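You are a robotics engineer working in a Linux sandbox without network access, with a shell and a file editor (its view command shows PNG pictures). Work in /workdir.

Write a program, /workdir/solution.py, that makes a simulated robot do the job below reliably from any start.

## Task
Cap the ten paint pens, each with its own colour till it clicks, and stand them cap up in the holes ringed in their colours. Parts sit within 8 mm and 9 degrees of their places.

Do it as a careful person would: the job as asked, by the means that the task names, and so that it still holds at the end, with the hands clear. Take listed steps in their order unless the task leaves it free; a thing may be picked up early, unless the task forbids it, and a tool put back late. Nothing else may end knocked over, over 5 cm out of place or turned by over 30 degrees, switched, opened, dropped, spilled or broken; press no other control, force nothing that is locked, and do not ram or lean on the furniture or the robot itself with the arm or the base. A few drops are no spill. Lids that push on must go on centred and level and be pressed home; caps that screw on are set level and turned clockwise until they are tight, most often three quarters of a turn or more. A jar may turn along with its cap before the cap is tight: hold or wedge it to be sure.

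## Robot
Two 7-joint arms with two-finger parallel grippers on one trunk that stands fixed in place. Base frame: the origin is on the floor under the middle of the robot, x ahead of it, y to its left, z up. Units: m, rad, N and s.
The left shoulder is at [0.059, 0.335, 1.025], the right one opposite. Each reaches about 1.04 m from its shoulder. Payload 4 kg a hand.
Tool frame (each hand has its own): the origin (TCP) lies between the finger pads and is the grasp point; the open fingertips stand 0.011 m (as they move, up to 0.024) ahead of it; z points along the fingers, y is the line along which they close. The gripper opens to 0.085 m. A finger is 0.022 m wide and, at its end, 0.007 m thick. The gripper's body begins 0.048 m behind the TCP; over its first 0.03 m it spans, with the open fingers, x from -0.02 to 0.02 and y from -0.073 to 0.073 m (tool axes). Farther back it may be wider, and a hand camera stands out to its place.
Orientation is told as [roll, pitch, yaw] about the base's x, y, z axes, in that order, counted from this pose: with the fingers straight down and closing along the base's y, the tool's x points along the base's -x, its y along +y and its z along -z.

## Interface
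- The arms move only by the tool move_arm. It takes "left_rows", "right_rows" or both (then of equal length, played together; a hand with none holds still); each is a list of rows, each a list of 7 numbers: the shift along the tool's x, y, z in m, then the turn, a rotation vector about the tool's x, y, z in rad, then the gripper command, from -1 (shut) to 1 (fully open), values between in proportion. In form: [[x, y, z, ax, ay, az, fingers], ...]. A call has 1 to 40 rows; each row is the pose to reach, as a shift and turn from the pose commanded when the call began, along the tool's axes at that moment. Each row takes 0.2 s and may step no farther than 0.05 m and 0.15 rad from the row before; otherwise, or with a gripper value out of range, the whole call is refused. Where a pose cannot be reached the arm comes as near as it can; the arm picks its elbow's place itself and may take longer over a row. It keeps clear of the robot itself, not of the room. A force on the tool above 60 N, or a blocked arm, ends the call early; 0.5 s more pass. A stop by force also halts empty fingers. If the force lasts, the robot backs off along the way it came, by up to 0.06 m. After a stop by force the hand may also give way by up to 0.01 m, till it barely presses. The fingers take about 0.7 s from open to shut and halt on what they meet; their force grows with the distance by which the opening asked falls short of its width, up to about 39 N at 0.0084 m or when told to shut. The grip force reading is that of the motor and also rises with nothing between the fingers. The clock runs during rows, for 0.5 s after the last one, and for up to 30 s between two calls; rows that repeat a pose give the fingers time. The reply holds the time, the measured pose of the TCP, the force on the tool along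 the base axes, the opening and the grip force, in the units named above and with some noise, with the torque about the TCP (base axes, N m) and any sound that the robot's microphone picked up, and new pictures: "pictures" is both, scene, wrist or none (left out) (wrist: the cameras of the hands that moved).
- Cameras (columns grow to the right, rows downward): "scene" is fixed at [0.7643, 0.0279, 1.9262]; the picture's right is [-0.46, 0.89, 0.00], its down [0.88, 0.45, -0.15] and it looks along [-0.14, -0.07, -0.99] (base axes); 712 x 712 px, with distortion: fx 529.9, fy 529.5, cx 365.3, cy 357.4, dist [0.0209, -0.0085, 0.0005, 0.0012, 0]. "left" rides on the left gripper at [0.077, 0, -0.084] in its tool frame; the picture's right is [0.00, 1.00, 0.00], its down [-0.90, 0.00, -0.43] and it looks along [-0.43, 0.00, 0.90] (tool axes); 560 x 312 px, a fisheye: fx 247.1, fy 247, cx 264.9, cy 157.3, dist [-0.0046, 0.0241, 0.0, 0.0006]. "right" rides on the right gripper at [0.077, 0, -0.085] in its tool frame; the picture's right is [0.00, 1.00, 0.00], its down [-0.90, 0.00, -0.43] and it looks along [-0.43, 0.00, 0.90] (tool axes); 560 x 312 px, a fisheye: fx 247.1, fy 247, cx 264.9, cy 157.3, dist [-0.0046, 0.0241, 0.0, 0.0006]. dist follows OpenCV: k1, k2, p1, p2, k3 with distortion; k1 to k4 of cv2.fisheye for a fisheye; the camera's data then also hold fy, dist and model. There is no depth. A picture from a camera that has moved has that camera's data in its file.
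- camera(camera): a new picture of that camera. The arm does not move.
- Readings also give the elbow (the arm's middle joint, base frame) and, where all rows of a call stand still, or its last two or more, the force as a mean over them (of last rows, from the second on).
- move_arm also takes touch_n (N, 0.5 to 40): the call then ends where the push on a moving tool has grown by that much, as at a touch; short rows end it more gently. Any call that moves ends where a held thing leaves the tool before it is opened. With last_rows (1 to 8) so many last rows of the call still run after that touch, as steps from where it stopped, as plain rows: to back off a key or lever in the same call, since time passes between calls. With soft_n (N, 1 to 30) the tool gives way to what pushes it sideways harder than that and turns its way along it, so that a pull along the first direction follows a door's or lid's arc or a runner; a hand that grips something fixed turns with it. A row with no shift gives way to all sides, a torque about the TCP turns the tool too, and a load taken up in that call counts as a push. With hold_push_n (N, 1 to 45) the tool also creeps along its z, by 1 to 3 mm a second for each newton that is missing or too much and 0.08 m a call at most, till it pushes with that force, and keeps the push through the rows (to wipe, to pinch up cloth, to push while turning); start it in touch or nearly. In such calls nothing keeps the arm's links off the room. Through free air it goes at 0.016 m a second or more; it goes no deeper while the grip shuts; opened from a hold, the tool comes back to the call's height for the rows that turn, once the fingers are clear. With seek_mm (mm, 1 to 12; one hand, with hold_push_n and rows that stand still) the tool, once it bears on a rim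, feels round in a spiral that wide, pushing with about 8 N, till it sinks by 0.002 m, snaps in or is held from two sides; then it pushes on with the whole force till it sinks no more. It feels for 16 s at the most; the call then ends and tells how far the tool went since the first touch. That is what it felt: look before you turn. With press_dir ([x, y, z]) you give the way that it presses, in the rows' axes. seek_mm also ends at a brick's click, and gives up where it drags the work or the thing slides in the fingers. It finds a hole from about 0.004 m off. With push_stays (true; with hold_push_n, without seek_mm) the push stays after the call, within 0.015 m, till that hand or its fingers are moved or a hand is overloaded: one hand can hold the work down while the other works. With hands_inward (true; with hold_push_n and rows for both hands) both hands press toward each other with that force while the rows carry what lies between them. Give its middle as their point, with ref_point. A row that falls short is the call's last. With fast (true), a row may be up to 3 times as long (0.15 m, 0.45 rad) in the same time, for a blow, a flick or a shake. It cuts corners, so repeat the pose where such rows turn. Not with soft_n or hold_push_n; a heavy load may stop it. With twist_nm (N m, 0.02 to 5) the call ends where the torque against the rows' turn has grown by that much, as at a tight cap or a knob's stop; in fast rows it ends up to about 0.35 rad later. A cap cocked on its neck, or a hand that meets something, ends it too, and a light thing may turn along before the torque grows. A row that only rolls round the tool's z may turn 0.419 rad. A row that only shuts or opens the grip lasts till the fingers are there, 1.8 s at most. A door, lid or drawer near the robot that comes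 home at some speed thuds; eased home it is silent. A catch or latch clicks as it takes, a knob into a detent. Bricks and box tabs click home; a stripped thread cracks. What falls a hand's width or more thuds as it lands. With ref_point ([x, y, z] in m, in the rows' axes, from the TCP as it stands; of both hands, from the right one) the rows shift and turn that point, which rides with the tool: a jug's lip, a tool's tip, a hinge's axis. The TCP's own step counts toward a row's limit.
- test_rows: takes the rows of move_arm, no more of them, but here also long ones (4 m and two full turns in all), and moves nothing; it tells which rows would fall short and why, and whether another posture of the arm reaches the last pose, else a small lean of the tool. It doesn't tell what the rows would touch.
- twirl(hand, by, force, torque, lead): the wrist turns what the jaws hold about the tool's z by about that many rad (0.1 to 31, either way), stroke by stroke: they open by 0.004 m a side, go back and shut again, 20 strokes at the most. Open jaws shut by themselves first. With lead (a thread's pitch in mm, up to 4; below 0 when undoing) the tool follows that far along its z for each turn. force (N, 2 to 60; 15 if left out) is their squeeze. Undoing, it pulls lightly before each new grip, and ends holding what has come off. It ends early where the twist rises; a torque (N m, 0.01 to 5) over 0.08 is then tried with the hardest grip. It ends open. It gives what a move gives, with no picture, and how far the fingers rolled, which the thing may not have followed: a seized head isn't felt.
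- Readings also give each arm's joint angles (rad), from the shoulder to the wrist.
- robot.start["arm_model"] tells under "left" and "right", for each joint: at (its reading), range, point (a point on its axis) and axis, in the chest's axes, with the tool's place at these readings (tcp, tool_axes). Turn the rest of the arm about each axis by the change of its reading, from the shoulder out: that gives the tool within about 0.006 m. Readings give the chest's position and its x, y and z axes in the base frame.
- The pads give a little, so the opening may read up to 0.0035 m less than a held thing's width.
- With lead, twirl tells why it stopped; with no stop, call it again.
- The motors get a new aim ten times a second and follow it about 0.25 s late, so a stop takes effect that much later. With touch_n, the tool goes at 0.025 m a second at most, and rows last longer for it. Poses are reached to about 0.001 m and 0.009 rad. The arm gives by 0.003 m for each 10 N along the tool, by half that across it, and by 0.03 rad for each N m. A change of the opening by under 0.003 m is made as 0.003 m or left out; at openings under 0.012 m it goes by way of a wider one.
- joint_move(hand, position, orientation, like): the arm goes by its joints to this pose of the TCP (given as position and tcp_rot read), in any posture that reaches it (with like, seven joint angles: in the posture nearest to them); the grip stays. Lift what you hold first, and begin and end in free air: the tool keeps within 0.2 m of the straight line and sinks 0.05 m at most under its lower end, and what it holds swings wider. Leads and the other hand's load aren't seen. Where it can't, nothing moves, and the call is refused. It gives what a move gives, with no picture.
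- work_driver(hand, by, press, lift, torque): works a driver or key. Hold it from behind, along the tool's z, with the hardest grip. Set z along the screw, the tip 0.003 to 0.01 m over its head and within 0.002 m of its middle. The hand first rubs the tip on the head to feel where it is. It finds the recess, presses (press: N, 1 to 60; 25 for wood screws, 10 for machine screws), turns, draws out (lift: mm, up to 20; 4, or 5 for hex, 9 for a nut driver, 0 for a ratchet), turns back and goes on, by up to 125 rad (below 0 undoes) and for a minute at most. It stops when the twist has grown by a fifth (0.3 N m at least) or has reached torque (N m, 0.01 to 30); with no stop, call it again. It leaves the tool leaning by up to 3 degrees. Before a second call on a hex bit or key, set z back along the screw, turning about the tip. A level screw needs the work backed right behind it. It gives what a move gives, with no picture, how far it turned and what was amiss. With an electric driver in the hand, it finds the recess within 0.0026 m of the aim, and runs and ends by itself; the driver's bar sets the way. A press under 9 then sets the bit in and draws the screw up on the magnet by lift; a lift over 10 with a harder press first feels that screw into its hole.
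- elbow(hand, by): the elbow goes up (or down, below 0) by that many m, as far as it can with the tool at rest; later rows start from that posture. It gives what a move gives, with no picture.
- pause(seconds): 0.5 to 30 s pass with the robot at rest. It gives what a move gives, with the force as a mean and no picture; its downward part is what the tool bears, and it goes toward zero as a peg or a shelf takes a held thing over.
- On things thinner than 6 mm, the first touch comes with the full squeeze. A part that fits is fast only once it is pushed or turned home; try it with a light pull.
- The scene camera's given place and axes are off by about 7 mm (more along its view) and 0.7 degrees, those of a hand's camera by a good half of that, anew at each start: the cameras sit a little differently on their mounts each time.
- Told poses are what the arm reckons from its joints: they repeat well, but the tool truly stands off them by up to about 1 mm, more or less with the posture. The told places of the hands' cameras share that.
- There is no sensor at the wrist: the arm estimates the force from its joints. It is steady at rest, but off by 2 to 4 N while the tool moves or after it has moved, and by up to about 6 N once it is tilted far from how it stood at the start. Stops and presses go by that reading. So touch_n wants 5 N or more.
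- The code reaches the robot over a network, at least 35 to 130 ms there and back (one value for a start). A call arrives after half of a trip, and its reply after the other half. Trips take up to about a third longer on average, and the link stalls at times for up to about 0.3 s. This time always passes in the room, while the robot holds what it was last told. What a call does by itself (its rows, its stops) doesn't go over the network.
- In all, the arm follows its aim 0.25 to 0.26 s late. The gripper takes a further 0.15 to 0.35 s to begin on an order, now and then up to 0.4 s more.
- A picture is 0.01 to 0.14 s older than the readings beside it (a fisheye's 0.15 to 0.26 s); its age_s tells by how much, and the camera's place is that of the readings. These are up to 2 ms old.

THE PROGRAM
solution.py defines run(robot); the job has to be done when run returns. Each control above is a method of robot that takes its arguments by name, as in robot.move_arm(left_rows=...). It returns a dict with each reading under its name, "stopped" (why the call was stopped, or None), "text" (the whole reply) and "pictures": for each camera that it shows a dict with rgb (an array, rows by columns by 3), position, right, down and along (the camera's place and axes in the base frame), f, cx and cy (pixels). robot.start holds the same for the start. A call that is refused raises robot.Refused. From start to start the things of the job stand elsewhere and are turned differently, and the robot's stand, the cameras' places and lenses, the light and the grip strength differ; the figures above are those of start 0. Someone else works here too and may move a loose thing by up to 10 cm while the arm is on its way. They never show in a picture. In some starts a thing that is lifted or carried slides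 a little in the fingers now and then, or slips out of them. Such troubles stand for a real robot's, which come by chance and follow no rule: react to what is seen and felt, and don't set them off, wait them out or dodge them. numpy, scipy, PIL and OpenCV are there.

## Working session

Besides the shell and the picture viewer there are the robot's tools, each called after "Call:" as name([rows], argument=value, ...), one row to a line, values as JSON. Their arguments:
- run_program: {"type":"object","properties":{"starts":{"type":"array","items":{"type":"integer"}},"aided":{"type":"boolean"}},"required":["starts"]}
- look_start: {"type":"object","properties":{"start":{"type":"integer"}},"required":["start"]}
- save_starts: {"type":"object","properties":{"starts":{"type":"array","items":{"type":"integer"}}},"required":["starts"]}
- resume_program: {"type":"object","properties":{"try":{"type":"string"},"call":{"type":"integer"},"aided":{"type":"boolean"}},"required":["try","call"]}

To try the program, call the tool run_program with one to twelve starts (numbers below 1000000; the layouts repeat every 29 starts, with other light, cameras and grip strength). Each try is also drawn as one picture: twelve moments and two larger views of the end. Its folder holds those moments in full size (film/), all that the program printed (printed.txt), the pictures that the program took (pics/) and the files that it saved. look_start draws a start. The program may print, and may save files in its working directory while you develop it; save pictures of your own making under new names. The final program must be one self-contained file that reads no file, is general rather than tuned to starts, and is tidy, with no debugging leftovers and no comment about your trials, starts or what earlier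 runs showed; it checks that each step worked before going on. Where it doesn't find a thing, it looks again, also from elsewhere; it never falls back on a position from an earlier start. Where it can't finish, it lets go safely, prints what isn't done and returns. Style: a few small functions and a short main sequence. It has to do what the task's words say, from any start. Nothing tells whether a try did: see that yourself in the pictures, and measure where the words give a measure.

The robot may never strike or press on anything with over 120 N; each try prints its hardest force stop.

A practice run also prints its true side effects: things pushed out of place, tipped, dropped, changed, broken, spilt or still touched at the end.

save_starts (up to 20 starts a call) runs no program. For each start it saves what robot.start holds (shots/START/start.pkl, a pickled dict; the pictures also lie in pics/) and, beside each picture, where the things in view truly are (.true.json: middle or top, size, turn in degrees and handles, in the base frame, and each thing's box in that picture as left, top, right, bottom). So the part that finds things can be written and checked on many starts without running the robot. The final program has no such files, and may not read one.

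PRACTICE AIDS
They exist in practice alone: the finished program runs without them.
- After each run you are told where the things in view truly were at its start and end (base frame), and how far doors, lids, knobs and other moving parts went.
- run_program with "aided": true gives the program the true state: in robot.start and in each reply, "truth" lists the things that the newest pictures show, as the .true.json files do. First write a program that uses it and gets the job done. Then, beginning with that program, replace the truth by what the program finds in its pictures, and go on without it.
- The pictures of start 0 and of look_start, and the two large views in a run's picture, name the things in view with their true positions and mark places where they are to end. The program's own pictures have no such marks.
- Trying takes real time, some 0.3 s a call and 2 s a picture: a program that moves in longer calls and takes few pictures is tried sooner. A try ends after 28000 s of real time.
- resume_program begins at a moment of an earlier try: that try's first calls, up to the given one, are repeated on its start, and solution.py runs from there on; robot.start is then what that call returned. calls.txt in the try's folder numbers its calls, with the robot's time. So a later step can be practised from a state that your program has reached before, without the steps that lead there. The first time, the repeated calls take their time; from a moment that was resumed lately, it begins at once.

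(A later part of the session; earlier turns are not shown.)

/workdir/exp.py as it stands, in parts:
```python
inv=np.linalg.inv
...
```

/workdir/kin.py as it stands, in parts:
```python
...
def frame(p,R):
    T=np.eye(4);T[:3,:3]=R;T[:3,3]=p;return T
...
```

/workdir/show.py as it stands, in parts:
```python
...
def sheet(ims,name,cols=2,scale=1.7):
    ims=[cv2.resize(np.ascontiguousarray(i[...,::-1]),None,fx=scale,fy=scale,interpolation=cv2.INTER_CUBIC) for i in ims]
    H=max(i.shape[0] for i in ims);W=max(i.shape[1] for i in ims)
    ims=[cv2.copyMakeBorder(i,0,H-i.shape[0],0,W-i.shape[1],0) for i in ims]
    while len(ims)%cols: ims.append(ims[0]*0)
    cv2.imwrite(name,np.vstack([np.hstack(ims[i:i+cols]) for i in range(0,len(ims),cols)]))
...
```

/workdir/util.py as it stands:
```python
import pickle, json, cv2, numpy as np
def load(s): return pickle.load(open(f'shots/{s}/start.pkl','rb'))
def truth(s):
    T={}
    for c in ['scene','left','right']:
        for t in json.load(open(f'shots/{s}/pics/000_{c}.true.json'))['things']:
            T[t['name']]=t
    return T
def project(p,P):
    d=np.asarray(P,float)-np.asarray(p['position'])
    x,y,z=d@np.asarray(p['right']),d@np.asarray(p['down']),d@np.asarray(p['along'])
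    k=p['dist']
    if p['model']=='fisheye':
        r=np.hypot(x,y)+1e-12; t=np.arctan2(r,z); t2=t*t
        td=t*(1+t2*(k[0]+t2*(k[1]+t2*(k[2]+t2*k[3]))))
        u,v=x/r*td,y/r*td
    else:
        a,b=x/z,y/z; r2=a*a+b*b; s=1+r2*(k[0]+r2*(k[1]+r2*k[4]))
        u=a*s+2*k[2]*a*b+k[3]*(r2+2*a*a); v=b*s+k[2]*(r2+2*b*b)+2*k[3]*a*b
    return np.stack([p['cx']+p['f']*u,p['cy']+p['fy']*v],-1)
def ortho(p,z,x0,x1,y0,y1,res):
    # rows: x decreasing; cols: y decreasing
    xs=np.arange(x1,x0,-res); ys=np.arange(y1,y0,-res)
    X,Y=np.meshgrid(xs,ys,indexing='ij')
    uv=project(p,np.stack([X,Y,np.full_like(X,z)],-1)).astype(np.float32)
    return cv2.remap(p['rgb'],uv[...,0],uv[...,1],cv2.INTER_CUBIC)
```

View /workdir/v/a.png

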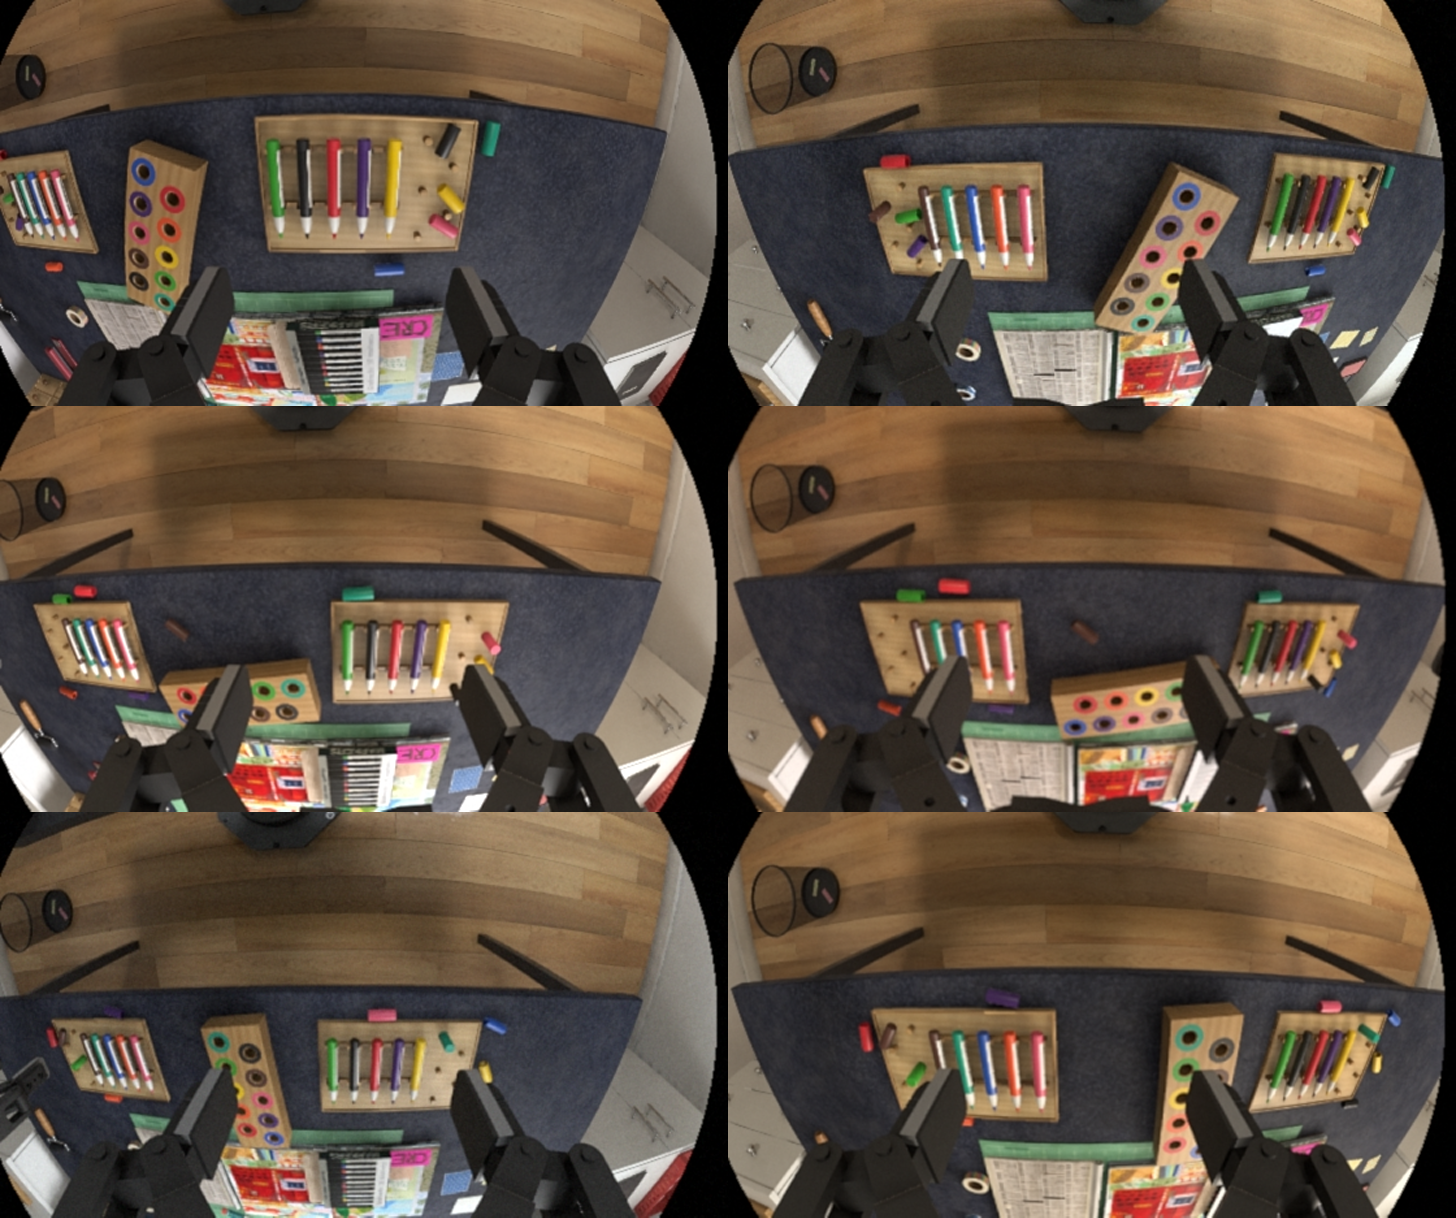

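```bash
cd /workdir; cat > c2.py <<'E'
from util import *
np.set_printoptions(suppress=True,precision=2,linewidth=170)
C='red orange yellow green teal blue purple pink brown black'.split()
TR={'left':'yellow purple red black green'.split(),'right':'pink orange blue teal brown'.split()}
def samp(p,P):
    uv=project(p,P).astype(np.float32).reshape(1,-1,2)
    return cv2.remap(p['rgb'].astype(np.float32),uv[...,0],uv[...,1],cv2.INTER_LINEAR).reshape(*P.shape[:-1],3)
D=[]
for s in range(29):
    st=load(s);T=truth(s)
    for cam,side in (('left','left'),('right','right'),('scene','left'),('scene','right')):
        p=st['pictures'][cam]
        P=[]
        for c in TR[side]:
            t=T[c+' paint pen'];a=np.radians(t['yaw']+90);a=np.array([np.cos(a),np.sin(a),0])
            P.append(np.array(t['centre'])+np.linspace(-.052,.0,12)[:,None]*a)
        P=np.array(P); best=None
        for dx in np.arange(-.008,.0081,.004):
            for dy in np.arange(-.02,.0201,.001):
                v=samp(p,P+[dx,dy,0]); m=np.median(v,1); sc=(m.max(1)-m.min(1))/(m.max(1)+20)
                k=(0,1,2,4) if side=='left' else (0,1,2,3)
                ref={'yellow':[1,.85,.1],'purple':[.6,.35,1],'red':[1,.15,.2],'green':[.3,1,.2],'pink':[1,.35,.5],'orange':[1,.35,.2],'blue':[.2,.35,1],'teal':[.15,1,.8]}
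                sc=sum(np.dot(m[i],ref[TR[side][i]])/np.linalg.norm(m[i])/np.linalg.norm(ref[TR[side][i]]) for i in k)
                if best is None or sc>best[0]: best=sc,m,dx,dy
        _,m,dx,dy=best
        sg=1 if side=='left' else -1
        mid=P[2].mean(0)+[dx,dy,0]
        g=np.stack(np.meshgrid(np.linspace(-.02,.06,15),np.linspace(.1,.14,10)*sg,[0]),-1).reshape(-1,3)
        wood=np.median(samp(p,mid*[1,1,0]+[0,0,.766]+g),0)
        g=np.stack(np.meshgrid(np.linspace(-.02,.12,25),np.linspace(.18,.26,20)*sg,[0]),-1).reshape(-1,3)
        cl=samp(p,mid*[1,1,0]+[0,0,.76]+g); cl=np.median(cl,0)
        D.append(dict(s=s,cam=cam,side=side,wood=wood,cloth=cl,**dict(zip(TR[side],m))))
pickle.dump(D,open('cols2.pkl','wb'))
for cams in (('left','right'),('scene',)):
  print(cams)
  for k in ['wood','cloth']+C:
    E=[d for d in D if k in d and d['cam'] in cams]
    v=np.array([d[k] for d in E]); W=np.array([d['wood'] for d in E]); Cl=np.array([d['cloth'] for d in E])
    def st(v): l=np.log(v+8); return np.r_[(l[:,0]-l[:,1]).std(),(l[:,2]-l[:,1]).std(),l.mean(1).std()]
    print('%7s'%k,np.median(v,0).round(),'raw',st(v),'wood',st(v/W*np.median(W,0)),'cloth',st(v/Cl*np.median(Cl,0)))
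E
python3 c2.py
```

```text
('left', 'right')
   wood [168. 139. 101.] raw [0.06 0.07 0.24] wood [0. 0. 0.] cloth [0.07 0.11 0.24]
  cloth [49. 50. 58.] raw [0.04 0.05 0.24] wood [0.06 0.1  0.22] cloth [0. 0. 0.]
    red [170.  45.  49.] raw [0.1  0.05 0.14] wood [0.1  0.07 0.13] cloth [0.13 0.05 0.2 ]
 orange [195.  79.  52.] raw [0.21 0.1  0.24] wood [0.24 0.12 0.31] cloth [0.21 0.1  0.26]
 yellow [194. 156.  34.] raw [0.02 0.24 0.19] wood [0.05 0.24 0.19] cloth [0.04 0.29 0.24]
  green [ 64. 130.  46.] raw [0.09 0.07 0.15] wood [0.12 0.08 0.16] cloth [0.08 0.12 0.22]
   teal [ 47. 130. 102.] raw [0.22 0.04 0.14] wood [0.22 0.09 0.23] cloth [0.23 0.04 0.13]
   blue [ 48.  75. 137.] raw [0.13 0.14 0.18] wood [0.13 0.18 0.26] cloth [0.13 0.15 0.2 ]
 purple [67. 45. 82.] raw [0.05 0.08 0.15] wood [0.06 0.1  0.14] cloth [0.07 0.06 0.17]
   pink [187.  80.  94.] raw [0.15 0.06 0.26] wood [0.18 0.11 0.34] cloth [0.15 0.06 0.29]
  brown [77. 54. 45.] raw [0.1  0.06 0.13] wood [0.1  0.08 0.23] cloth [0.1  0.05 0.14]
  black [40. 37. 33.] raw [0.04 0.04 0.18] wood [0.06 0.05 0.16] cloth [0.04 0.06 0.24]
('scene',)
   wood [142. 115.  80.] raw [0.05 0.04 0.19] wood [0. 0. 0.] cloth [0.05 0.04 0.14]
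  cloth [41. 43. 51.] raw [0.04 0.03 0.2 ] wood [0.05 0.04 0.13] cloth [0. 0. 0.]
    red [157.  37.  43.] raw [0.04 0.03 0.11] wood [0.04 0.04 0.09] cloth [0.05 0.02 0.07]
 orange [178.  66.  39.] raw [0.04 0.03 0.12] wood [0.08 0.05 0.15] cloth [0.05 0.03 0.11]
 yellow [185. 151.  18.] raw [0.03 0.18 0.13] wood [0.02 0.2  0.11] cloth [0.03 0.2  0.08]
  green [ 50. 123.  39.] raw [0.05 0.04 0.12] wood [0.04 0.05 0.1 ] cloth [0.03 0.04 0.09]
   teal [ 29. 111.  89.] raw [0.09 0.03 0.11] wood [0.11 0.04 0.13] cloth [0.09 0.02 0.09]
   blue [ 37.  64. 127.] raw [0.05 0.03 0.12] wood [0.08 0.05 0.15] cloth [0.04 0.02 0.1 ]
 purple [61. 38. 80.] raw [0.04 0.04 0.11] wood [0.03 0.05 0.08] cloth [0.02 0.04 0.08]
   pink [166.  66.  83.] raw [0.04 0.03 0.13] wood [0.08 0.05 0.17] cloth [0.04 0.02 0.13]
  brown [66. 42. 35.] raw [0.04 0.04 0.12] wood [0.06 0.04 0.1 ] cloth [0.02 0.02 0.09]
  black [32. 29. 27.] raw [0.04 0.03 0.12] wood [0.03 0.04 0.08] cloth [0.02 0.02 0.07]
```

```bash
cd /workdir; cat > vis0.py <<'E'
import cv2, numpy as np
PAINTS={'red':(175,38,46),'orange':(205,75,44),'yellow':(200,162,24),'green':(56,132,42),'teal':(32,125,100),'blue':(40,70,142),'purple':(66,41,86),'pink':(190,74,95),'brown':(76,49,41),'black':(37,35,32)}
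GROUNDS={'cloth':(46,48,57),'wood':(150,122,86),'mat':(100,152,112),'white':(190,185,176)}
LOOKS={**PAINTS,**GROUNDS}
def shares(rgb):
    x=np.log(cv2.GaussianBlur(rgb.astype(np.float32),(0,0),0.6)+12)
    out=[]
    for name,c in LOOKS.items():
        c=np.array(c,float); gloss=8 if name in PAINTS and name!='black' else 0
        m=c+12+gloss; shade=.33*c/m; shine=(3+1.5*gloss)/m
        cov=np.outer(shade,shade)+np.outer(shine,shine)+np.diag((1.5/m)**2+.028**2)
        W=np.linalg.cholesky(np.linalg.inv(cov)).astype(np.float32)
        d=(((x-np.log(m).astype(np.float32))@W)**2).sum(-1)
        out.append(np.linalg.det(W)*(1+d/8)**-5.5*(3 if name in GROUNDS else 1))
    out=np.array(out)
    return out/(out.sum(0)+0.15)
def balance(rgb):
    gain=np.ones(3); c=np.array(GROUNDS['cloth'])
    sm=cv2.blur(rgb.astype(np.float32),(5,5))[::3,::3].reshape(-1,3)
    sm=sm[(sm.mean(1)>25)&(sm.mean(1)<85)]
    l=np.log(sm/c+1e-3); l-=l.mean(1,keepdims=True); m=np.zeros(3)
    for r in (.12,.08,.05,.05):
        m=l[np.linalg.norm(l-m,axis=1)<r].mean(0)
    return np.exp(-m)
def label(rgb):
    S=shares(rgb); cols=np.array([*LOOKS.values()],float); cols[9]=(255,0,255); cols[10]=(0,0,0);cols[8]=(150,80,0);cols[6]=(140,40,220); cols[11]=(110,110,90)
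    return (np.tensordot(S,cols,(0,0))+(1-S.sum(0))[...,None]*[0,255,255]).clip(0,255).astype(np.uint8)
E
python3 -c "
from vis0 import *;from show import sheet;import pickle,time
L=pickle.load(open('runs/008_start25/log.pkl','rb'))
ims=[L[i][2]['pictures'][L[i][1]]['rgb'] for i in (1,2,6,7,11,12)]
for i in ims: print(balance(i))
t=time.time();o=[label(i*balance(i)) for i in ims];print(time.time()-t)
sheet(o,'v/a.png',scale=1.5)"
```

```text
[0.96590008 0.9967727  1.03865583]
[0.95473519 0.9872492  1.06093867]
[0.96251858 0.98679402 1.05284483]
[0.96904358 0.99893709 1.03304336]
[0.96459729 0.98748162 1.0498444 ]
[0.96776923 0.99953373 1.03378621]
0.6021511554718018
```

View /workdir/v/a.png

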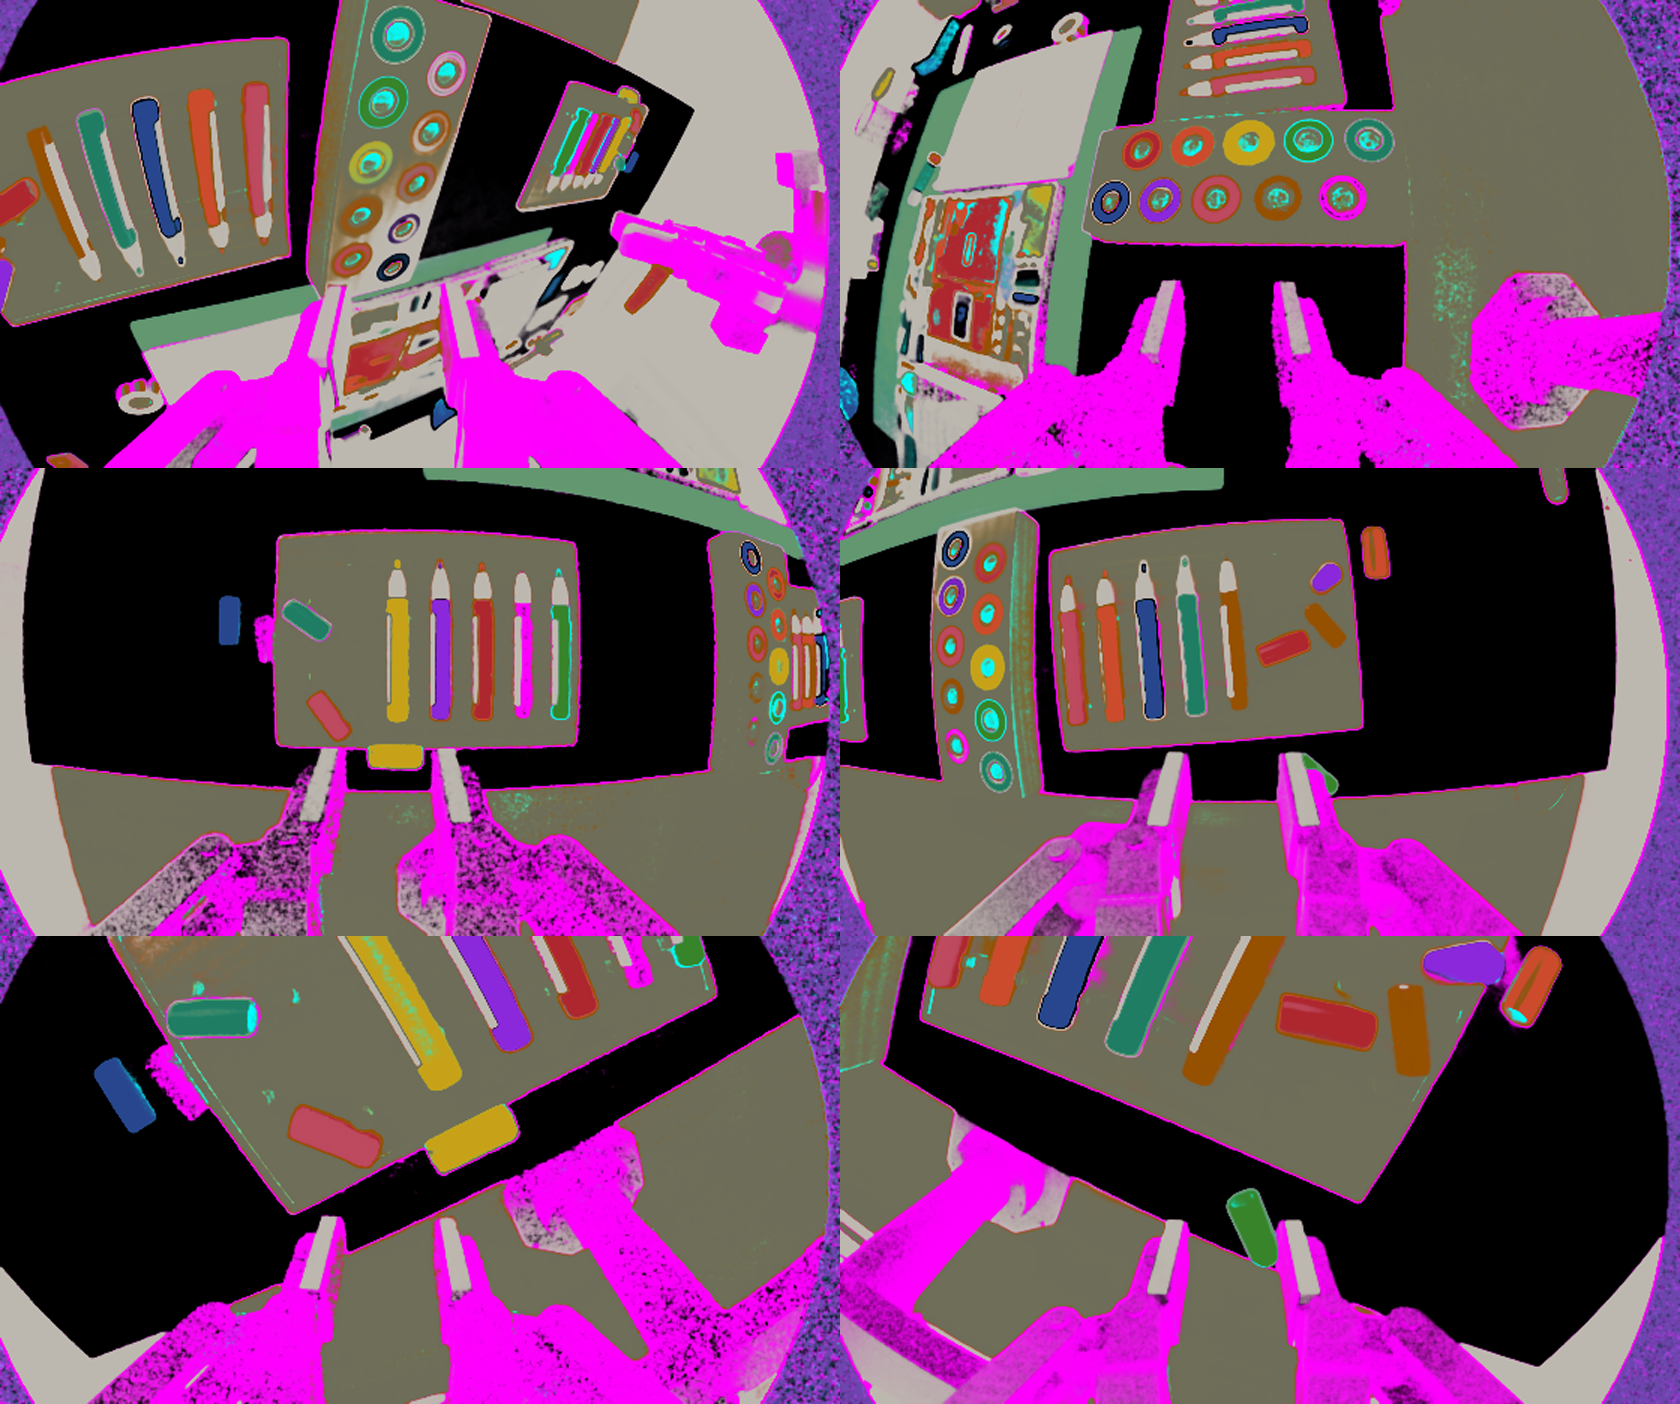

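```bash
mkdir -p /workdir/src; cd /workdir; cat > src/a_geo.py <<'E'
"""Caps ten paint pens and stands each in the hole ringed in its colour.

A pose is a 4x4 matrix in the base frame. A pen's x axis points to its nib, a cap's to its closed end.
"""
import itertools
from dataclasses import dataclass

import cv2
import numpy as np
from numpy.linalg import inv, norm
from scipy.optimize import least_squares
from scipy.spatial.transform import Rotation

TABLE_Z, TRAY_FLOOR, RACK_HEIGHT, STAND_HEIGHT = 0.760, 0.006, 0.021, 0.042
PEN_R, PEN_HALF, CAP_R, CAP_HALF, CAP_SEAT = 0.0075, 0.064, 0.008, 0.020, 0.0507
TRAY_HALF, STAND_HALF = np.array([0.087, 0.126]), np.array([0.128, 0.047])

PAINTS = {'red': (175, 38, 46), 'orange': (205, 75, 44), 'yellow': (200, 162, 24), 'green': (56, 132, 42),
          'teal': (32, 125, 100), 'blue': (40, 70, 142), 'purple': (66, 41, 86), 'pink': (190, 74, 95),
          'brown': (76, 49, 41), 'black': (37, 35, 32)}
GROUNDS = {'cloth': (46, 48, 57), 'wood': (150, 122, 86), 'mat': (100, 152, 112), 'white': (190, 185, 176)}
HOLES = {colour: np.array([0.044 * (i % 5) - (0.077 if i < 5 else 0.099), 0.022 if i < 5 else -0.022, 0])
         for i, colour in enumerate(PAINTS)}

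rng = np.random.default_rng(0)


# ---------------------------------------------------------------- geometry

def place(shift=(0, 0, 0), turn=(0, 0, 0)):
    """Poses (one or many) from shifts and rotation vectors."""
    shift, turn = np.broadcast_arrays(np.asarray(shift, float), np.asarray(turn, float))
    pose = np.tile(np.eye(4), shift.shape[:-1] + (1, 1))
    pose[..., :3, :3], pose[..., :3, 3] = Rotation.from_rotvec(turn.copy()).as_matrix(), shift
    return pose


def shift(x=0.0, y=0.0, z=0.0):
    return place((x, y, z))


def turn(axis, degrees):
    return place(turn=np.radians(degrees) * np.eye(3)['xyz'.index(axis)])


def steps(pose):
    """The shift and rotation vector of poses, side by side."""
    return np.concatenate([pose[..., :3, 3], Rotation.from_matrix(pose[..., :3, :3]).as_rotvec()], -1)


def apply(pose, points):
    return points @ np.swapaxes(pose[..., :3, :3], -1, -2) + pose[..., None, :3, 3]


def unit(v):
    return v / (norm(v, axis=-1, keepdims=True) + 1e-12)


def corners(low, high):
    return np.array(list(itertools.product(*zip(low, high))))


def rod(*rings):
    """Points round a body on the x axis, given as (x, radius) pairs."""
    angle = np.linspace(0, 2 * np.pi, 24, endpoint=False)
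    return np.vstack([np.c_[np.full(24, x), r * np.cos(angle), r * np.sin(angle)] for x, r in rings])


@dataclass(eq=False)
class Thing:
    kind: str
    colour: str = ''
    pose: np.ndarray = None

    def parts(self):
        """Convex pieces of the thing: the colours that each shows, and points that span it."""
        paint = (self.colour,)
        barrel = (self.colour, 'white'), rod((-PEN_HALF, PEN_R), (0.032, PEN_R))
        cap = rod((-CAP_HALF, CAP_R), (CAP_HALF, CAP_R))
        if self.kind == 'cap':
            return [(paint, cap)]
        if self.kind == 'pen':
            return [barrel, (('white',), rod((0.032, 0.0066), (0.044, 0.0066), (0.056, 0.003)))]
        if self.kind == 'capped pen':
            return [barrel, (paint, cap + (CAP_SEAT, 0, 0))]
        if self.kind == 'tray':
            return [(('wood',), corners((*-TRAY_HALF, 0), (*TRAY_HALF, 0.011)))]
        return [((colour,), rod((0, 0.0175))[:, ::-1] + at) for colour, at in HOLES.items()]

E
cat > src/b_see.py <<'E'

# ---------------------------------------------------------------- seeing

def white_balance(rgb):
    """Gains that give the table cloth its usual tint."""
    dark = cv2.blur(rgb.astype(np.float32), (5, 5))[::3, ::3].reshape(-1, 3)
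    tint = np.log(dark[(dark.min(1) > 20) & (dark.mean(1) < 85)] / GROUNDS['cloth'])
    tint -= tint.mean(1, keepdims=True)
    cast = np.zeros(3)
    for reach in (0.12, 0.08, 0.05, 0.05):
        near = tint[norm(tint - cast, axis=1) < reach]
        cast = near.mean(0) if len(near) else cast
    return np.exp(-cast).astype(np.float32)


def colour_shares(tone):
    """For each known colour, how likely each pixel is to show it, allowing for shade, gloss and grain."""
    odds = {}
    for name, rgb in {**PAINTS, **GROUNDS}.items():
        gloss = 8 if name in PAINTS and name != 'black' else 0
        mean = np.add(rgb, 12.0 + gloss)
        shade, shine = 0.33 * np.array(rgb) / mean, (3 + 1.5 * gloss) / mean
        spread = np.outer(shade, shade) + np.outer(shine, shine) + np.diag((1.5 / mean) ** 2 + 0.028 ** 2)
        whiten = np.linalg.cholesky(inv(spread)).astype(np.float32)
        miss = (((tone - np.log(mean).astype(np.float32)) @ whiten) ** 2).sum(-1)
        odds[name] = np.linalg.det(whiten) * (3 if name in GROUNDS else 1) * (1 + miss / 8) ** -5.5
    total = sum(odds.values()) + 0.15
    return {name: (value / total).astype(np.float32) for name, value in odds.items()}


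def outline(points, eye, spacing):
    """Evenly spaced points on a convex piece's outline as seen from eye, with their outward normals."""
    middle = points.mean(0)
    ahead = unit(middle - eye)
    across = np.linalg.svd(ahead[None])[2][1:]
    flat = (points - eye) @ across.T / ((points - eye) @ ahead)[:, None] * norm(middle - eye)
    hull = cv2.convexHull(flat.astype(np.float32) * 1000, returnPoints=False)[:, 0]
    hull = np.r_[hull, hull[0]]
    way = np.r_[0, np.cumsum(norm(np.diff(flat[hull], axis=0), axis=1))]
    stops = np.linspace(0, way[-1], int(np.clip(way[-1] / spacing, 10, 90)), endpoint=False)
    edge = np.column_stack([np.interp(stops, way, axis) for axis in points[hull].T])
    normal = unit(np.cross(np.roll(edge, -1, 0) - np.roll(edge, 1, 0), edge - eye))
    return edge, normal * np.sign((normal * (edge - middle)).sum())


class View:
    """One picture from a hand's fisheye camera."""

    def __init__(self, picture, hand):
        self.picture, self.hand = picture, hand
        self.told = place(picture['position'])
        self.told[:3, :3] = np.column_stack([picture[axis] for axis in ('right', 'down', 'along')])
        self.rgb = cv2.GaussianBlur(picture['rgb'].astype(np.float32), (0, 0), 0.6) * hand.gain
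        self.shares = colour_shares(np.log(self.rgb + 12))
        rows, columns = np.indices(self.rgb.shape[:2])
        self.open = (np.hypot(columns - picture['cx'], rows - picture['cy']) < 1.1 * picture['f']).astype(np.float32)

    @property
    def pose(self):
        return self.told @ self.hand.mount

    def pixels(self, points, pose=None):
        pic = self.picture
        local = apply(inv(self.pose if pose is None else pose), points)
        off_axis = norm(local[..., :2], axis=-1) + 1e-9
        angle = np.arctan2(off_axis, local[..., 2])
        bent = angle * np.polyval([*pic['dist'][::-1], 1], angle ** 2)
        return local[..., :2] * (bent / off_axis)[..., None] * (pic['f'], pic['fy']) + (pic['cx'], pic['cy'])

    def sample(self, image, points):
        return cv2.remap(image, self.pixels(points).astype(np.float32), None, cv2.INTER_LINEAR)

    def share(self, looks):
        return sum(self.shares[name] for name in looks)

    def covered(self, pieces):
        """The mask of the pixels that convex pieces cover."""
        mask = np.zeros_like(self.open)
        for points in pieces:
            if apply(inv(self.pose), points)[:, 2].min() > 0.005:
                edge = outline(points, self.pose[:3, 3], 0.002)[0]
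                cv2.fillPoly(mask, [np.round(self.pixels(edge)).astype(np.int32)], 1)
        return mask


def maximise(merit, spread, rounds=10, count=100):
    """Cross-entropy search round zero; returns the best trial."""
    best, mean, scatter = np.zeros(len(spread)), np.zeros(len(spread)), np.eye(len(spread))
    for _ in range(rounds):
        trials = np.vstack([best, mean, rng.multivariate_normal(mean, scatter, count)])
        elite = trials[np.argsort(-merit(trials * spread))[:count // 7]]
        scatter = 0.2 * scatter + 0.4 * np.cov(elite.T) + 0.3 * (elite - mean).T @ (elite - mean) / len(elite)
        best, mean = elite[0], elite.mean(0)
    return best * spread


EDGE=0.5
def fit(parts, guess, views, spread, stiffness=0.005):
    """Moves a thing from its guessed pose till its outlines meet the colour edges in the views.

    spread gives the expected error along and about the thing's axes. Returns the pose and the match, 0 to 1.
    """
    marks = []
    for view, (looks, points) in itertools.product(views, parts):
        eye = inv(guess) @ view.pose[:, 3]
        edge, normal = outline(points, eye[:3], 0.003)
        pixel = normal * norm(edge - eye[:3], axis=1, keepdims=True) / view.picture['f']
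        probes = edge + np.array([-3.0, -1.0, 1.0, 3.0])[:, None, None] * pixel
        seen = view.sample(view.open, apply(guess, probes)).min(0) > 0.9
        if seen.any():
            layers = np.dstack([view.share(looks), np.sqrt(view.rgb)])
            marks.append((view, layers, probes[:, seen].reshape(-1, 3)))
    if sum(len(probes) for *_, probes in marks) < 40:
        return guess, 0.0

    def match(moves):
        poses = guess @ place(moves[:, :3], moves[:, 3:])
        found = np.concatenate([view.sample(layers, apply(poses, probes)).reshape(len(poses), 4, -1, 4)
                                for view, layers, probes in marks], 2)
        deep, inner, outer, far = np.moveaxis(found[..., 0], 1, 0)
        sharp = np.tanh(norm(found[:, 1, :, 1:] - found[:, 2, :, 1:], axis=-1) / 5)
        return (deep - far).mean(1), (0.6 * (deep - far) + 0.4 * (inner - outer) + EDGE * sharp * (deep - far).clip(0)).mean(1)

    spread = np.asarray(spread, float) + 1e-9
    move = maximise(lambda m: match(m)[1] - stiffness * ((m / spread) ** 2).sum(1), spread)
    return guess @ place(move[:3], move[3:]), match(move[None])[0][0]


def scan(parts, views, height, low, high, yaws, count=3, cell=0.003):
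    """The likeliest level poses of a thing at this height, with its middle between low and high."""
    shapes = [(looks, *outline(points, np.array([0, 0, 10.0]), 0.009)) for looks, points in parts]
    pad = int(max(norm(edge, axis=1).max() for _, edge, _ in shapes) / cell) + 4
    xs, ys = (np.arange(a - pad * cell, b + pad * cell, cell) for a, b in zip(low, high))
    grid = np.stack(np.meshgrid(xs, ys, [height], indexing='ij'), -1)[:, :, 0]
    weights = [view.sample(view.open, grid) / norm(grid - view.pose[:3, 3], axis=-1) ** 4 for view in views]
    maps = {looks: sum(w * view.sample(view.share(looks), grid) for view, w in zip(views, weights)) / (sum(weights) + 1)
            for looks, _, _ in shapes}
    rows, columns = len(xs) - 2 * pad, len(ys) - 2 * pad
    scores = np.zeros((len(yaws), rows, columns), np.float32)
    for (score, yaw), (looks, edge, normal), sign in itertools.product(zip(scores, yaws), shapes, (1, -1)):
        for i, j, _ in np.round(apply(turn('z', yaw), edge - sign * 0.004 * normal) / cell).astype(int) + pad:
            score += sign * maps[looks][i:i + rows, j:j + columns]
    poses = []
    for _ in range(count):
        k, i, j = np.unravel_index(scores.argmax(), scores.shape)
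        poses.append(place(grid[i + pad, j + pad]) @ turn('z', yaws[k]))
        scores[:, max(i - pad // 2, 0):i + pad // 2, max(j - pad // 2, 0):j + pad // 2] = -np.inf
    return poses

E
cat > tv1.py <<'E'
exec(open('src/a_geo.py').read()+open('src/b_see.py').read())
import pickle,time,util,sys
np.set_printoptions(suppress=True,precision=2,linewidth=170)
class H:
    def __init__(s,rgb): s.mount=np.eye(4); s.gain=white_balance(rgb)
L=pickle.load(open('runs/008_start25/log.pkl','rb')); T=util.truth(25)
pic=lambda i:L[i][2]['pictures'][L[i][1]]
hands={L[i][1]:H(pic(i)['rgb']) for i in (6,7)}
V={i:View(pic(i),hands[L[i][1]]) for i in (0,1,2,3,4,5,6,7,9,10,11,12)}
stand=Thing('stand'); print(T['pen stand'])
for EDGE in (0,0.5,2):
  obs=[]
  for i in range(8):
    v=V[i];t=time.time()
    g=scan(stand.parts(),[v],0.802,(.55,-.3),(.85,.3),np.arange(0,360,4),1)[0]; t1=time.time()
    p,m=fit(stand.parts(),g,[v],(.003,.003,.003,.01,.01,.02));t2=time.time()
    n=0
    for part,at in zip(stand.parts(),HOLES.values()):
        c=p@place(at); pts=part[1]-at
        if v.sample(v.open,apply(c,pts*1.3)[None]).min()<.9 or v.pixels(apply(c,pts))[:,1].max()>185: continue
        q,mm=fit([(part[0],pts)],c,[v],(.001,.001,0,0,0,0))
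        if mm>.4: obs.append((v,at,v.pixels(q[None,:3,3])[0],i)); n+=1
    if EDGE==0: print(i,steps(p)*[1e3,1e3,1e3,57.3,57.3,57.3],round(m,2),n,'%.2f %.2f %.2f'%(t1-t,t2-t1,time.time()-t2))
  def res(x):
    S=p@place(x[:3],x[3:6]); M={h:place(x[6+6*k:9+6*k],x[9+6*k:12+6*k]) for k,h in enumerate(hands.values())}
    return np.r_[np.concatenate([v.pixels(apply(S,at[None]),v.told@M[v.hand])[0]-uv for v,at,uv,i in obs]),x[6:]/np.tile([.004]*3+[.007]*3,2)*.5]
  r=least_squares(res,np.zeros(18),x_scale=.01); e=r.fun[:-12].reshape(-1,2)
  print('EDGE',EDGE,'rms',e.std(),steps(p@place(r.x[:3],r.x[3:6]))*[1e3,1e3,1e3,57.3,57.3,57.3]); print(r.x[6:]*1e3)
  print([ (i,e[[o[3]==i for o in obs]].mean(0),e[[o[3]==i for o in obs]].std().round(2)) for i in range(8)])
E
python3 tv1.py
```

```text
{'name': 'pen stand', 'centre': [0.726, -0.175, 0.781], 'size': [0.256, 0.094, 0.042], 'yaw': -179.0, 'tilt': 0, 'foot_top_z': [0.76, 0.802], 'box': [395, 216, 443, 271]}
0 [ 719.14 -171.05  812.54    0.88   -0.26 -178.65] 0.91 9 0.60 0.19 0.18
1 [ 721.69 -182.31  807.72    0.47    0.11 -179.44] 0.42 2 0.59 0.17 0.16
2 [ 726.31 -169.73  814.9     0.7     0.05 -178.96] 0.97 10 0.61 0.17 0.20
3 [ 721.61 -179.45  811.64    0.63   -0.16 -179.1 ] 0.9 10 0.57 0.17 0.20
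4 [ 728.2  -164.52  812.52   -0.07   -0.45 -179.1 ] 0.96 8 0.60 0.18 0.16
5 [ 727.34 -179.12  812.58    0.2    -0.11 -178.95] 0.91 8 0.61 0.17 0.17
6 [ 729.2  -173.85  803.85   -0.24   -0.38 -178.4 ] 0.45 7 0.60 0.15 0.16
7 [ 724.75 -175.2   809.73    0.37    0.5  -179.23] 0.72 8 0.61 0.17 0.16
EDGE 0 rms 0.6430251985746958 [ 726.3  -174.94  801.78    0.35    0.68 -179.04]
[ -4.82  -2.19  15.45  -0.39  28.78  10.86   8.04  -1.71  12.     1.79 -22.95  -3.59]
[(0, array([ 0.06, -0.14]), np.float64(0.42)), (1, array([-0.39,  0.08]), np.float64(0.37)), (2, array([-0.04, -0.27]), np.float64(0.43)), (3, array([0.41, 0.03]), np.float64(0.45)), (4, array([-0.23,  0.5 ]), np.float64(0.63)), (5, array([ 0.1 , -0.05]), np.float64(0.62)), (6, array([0.35, 0.03]), np.float64(0.74)), (7, array([-0.62,  0.01]), np.float64(0.99))]
EDGE 0.5 rms 0.6765333087117823 [ 726.26 -174.98  801.87    0.33    0.55 -178.98]
[ -5.11  -2.01  15.75   0.61  29.85  10.28   8.23  -2.08  11.89   0.55 -23.83  -4.15]
[(0, array([ 0.06, -0.07]), np.float64(0.41)), (1, array([-0.36,  0.17]), np.float64(0.39)), (2, array([-0.04, -0.29]), np.float64(0.45)), (3, array([ 0.35, -0.02]), np.float64(0.51)), (4, array([-0.27,  0.44]), np.float64(0.59)), (5, array([ 0.21, -0.01]), np.float64(0.61)), (6, array([0.41, 0.03]), np.float64(0.83)), (7, array([-0.67,  0.02]), np.float64(1.09))]
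EDGE 2 rms 0.6999578831804834 [ 726.21 -175.06  801.81    0.39   -0.21 -178.94]
[ -4.78  -1.98  15.66   0.77  29.02   9.43   8.17  -1.87  12.07   0.82 -23.71  -3.64]
[(0, array([ 0.04, -0.14]), np.float64(0.38)), (1, array([-0.1 ,  0.24]), np.float64(0.46)), (2, array([-0.05, -0.27]), np.float64(0.41)), (3, array([ 0.32, -0.02]), np.float64(0.51)), (4, array([-0.3 ,  0.57]), np.float64(0.63)), (5, array([ 0.24, -0.08]), np.float64(0.62)), (6, array([0.39, 0.02]), np.float64(0.95)), (7, array([-0.69,  0.  ]), np.float64(1.11))]
```

```bash
cd /workdir; cat >> tv1.py <<'E'
  def res(x):
    S=p@place(x[:3]*[1,1,0],x[3:6]*[0,0,1]); S[2,3]=.802; M={h:place(x[6+6*k:9+6*k],x[9+6*k:12+6*k]) for k,h in enumerate(hands.values())}
    def hole(at): return np.array([(at[0]-at[1]/2)*(1+x[18])+np.sign(at[1])*(.011+x[19]),at[1]+np.sign(at[1])*x[20],0])
    return np.r_[np.concatenate([v.pixels(apply(S,hole(at)[None]),v.told@M[v.hand])[0]-uv for v,at,uv,i in obs]),x[6:18]/np.tile([.004]*3+[.007]*3,2)*.2]
  r=least_squares(res,np.zeros(21),x_scale=.01); e=r.fun[:-12].reshape(-1,2)
  print('   free: rms',e.std(),steps(p@place(r.x[:3],r.x[3:6]))*[1e3,1e3,1e3,57.3,57.3,57.3],r.x[6:18]*1e3,44*(1+r.x[18]),11+r.x[19]*1e3,22+r.x[20]*1e3)
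  print('   ',[ (i,e[[o[3]==i for o in obs]].mean(0),e[[o[3]==i for o in obs]].std().round(2)) for i in range(8)])
E
python3 tv1.py | grep -A1 free
```

```text
   free: rms 0.31522677339587996 [ 726.92 -174.13  688.57    2.88   -8.15 -179.01] [ 0.19 -1.07  7.19 -1.69 11.05  4.83  2.12  1.39  5.76  9.67 -1.34  2.71] 45.53214894402211 11.05461973843278 22.899020352563824
    [(0, array([ 0.06, -0.03]), np.float64(0.33)), (1, array([0.02, 0.23]), np.float64(0.14)), (2, array([ 0.06, -0.2 ]), np.float64(0.27)), (3, array([0.14, 0.07]), np.float64(0.33)), (4, array([-0.16,  0.3 ]), np.float64(0.38)), (5, array([-0.19, -0.12]), np.float64(0.24)), (6, array([ 0.01, -0.01]), np.float64(0.35)), (7, array([-0.  , -0.03]), np.float64(0.24))]
--
   free: rms 0.2722550034704817 [ 725.9  -173.32  658.64  -14.9     5.36 -178.5 ] [ 0.2  -0.87  7.18 -0.81 11.04  3.27  1.88 -0.27  4.93  3.41 -0.6   3.53] 45.699901492446585 11.007809534229382 22.974923202117967
    [(0, array([0.09, 0.03]), np.float64(0.29)), (1, array([0.01, 0.51]), np.float64(0.25)), (2, array([ 0.12, -0.18]), np.float64(0.29)), (3, array([-0.01,  0.03]), np.float64(0.27)), (4, array([-0.26,  0.14]), np.float64(0.25)), (5, array([-0.02, -0.24]), np.float64(0.25)), (6, array([-0.  ,  0.09]), np.float64(0.23)), (7, array([0.03, 0.08]), np.float64(0.2))]
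--
   free: rms 0.23391745701953243 [ 726.47 -174.92  775.43   10.4    -6.55 -178.78] [ 1.03 -0.16  6.64  1.41  8.38  3.    1.26  0.93  4.66  6.92  1.61  4.36] 45.77442111401823 11.044344623227314 23.00284307903218
    [(0, array([ 0.06, -0.02]), np.float64(0.14)), (1, array([0.19, 0.4 ]), np.float64(0.3)), (2, array([ 0.08, -0.2 ]), np.float64(0.22)), (3, array([-0.03,  0.04]), np.float64(0.21)), (4, array([-0.2 ,  0.29]), np.float64(0.26)), (5, array([-0.08, -0.27]), np.float64(0.16)), (6, array([0.01, 0.02]), np.float64(0.26)), (7, array([0.03, 0.02]), np.float64(0.13))]
```

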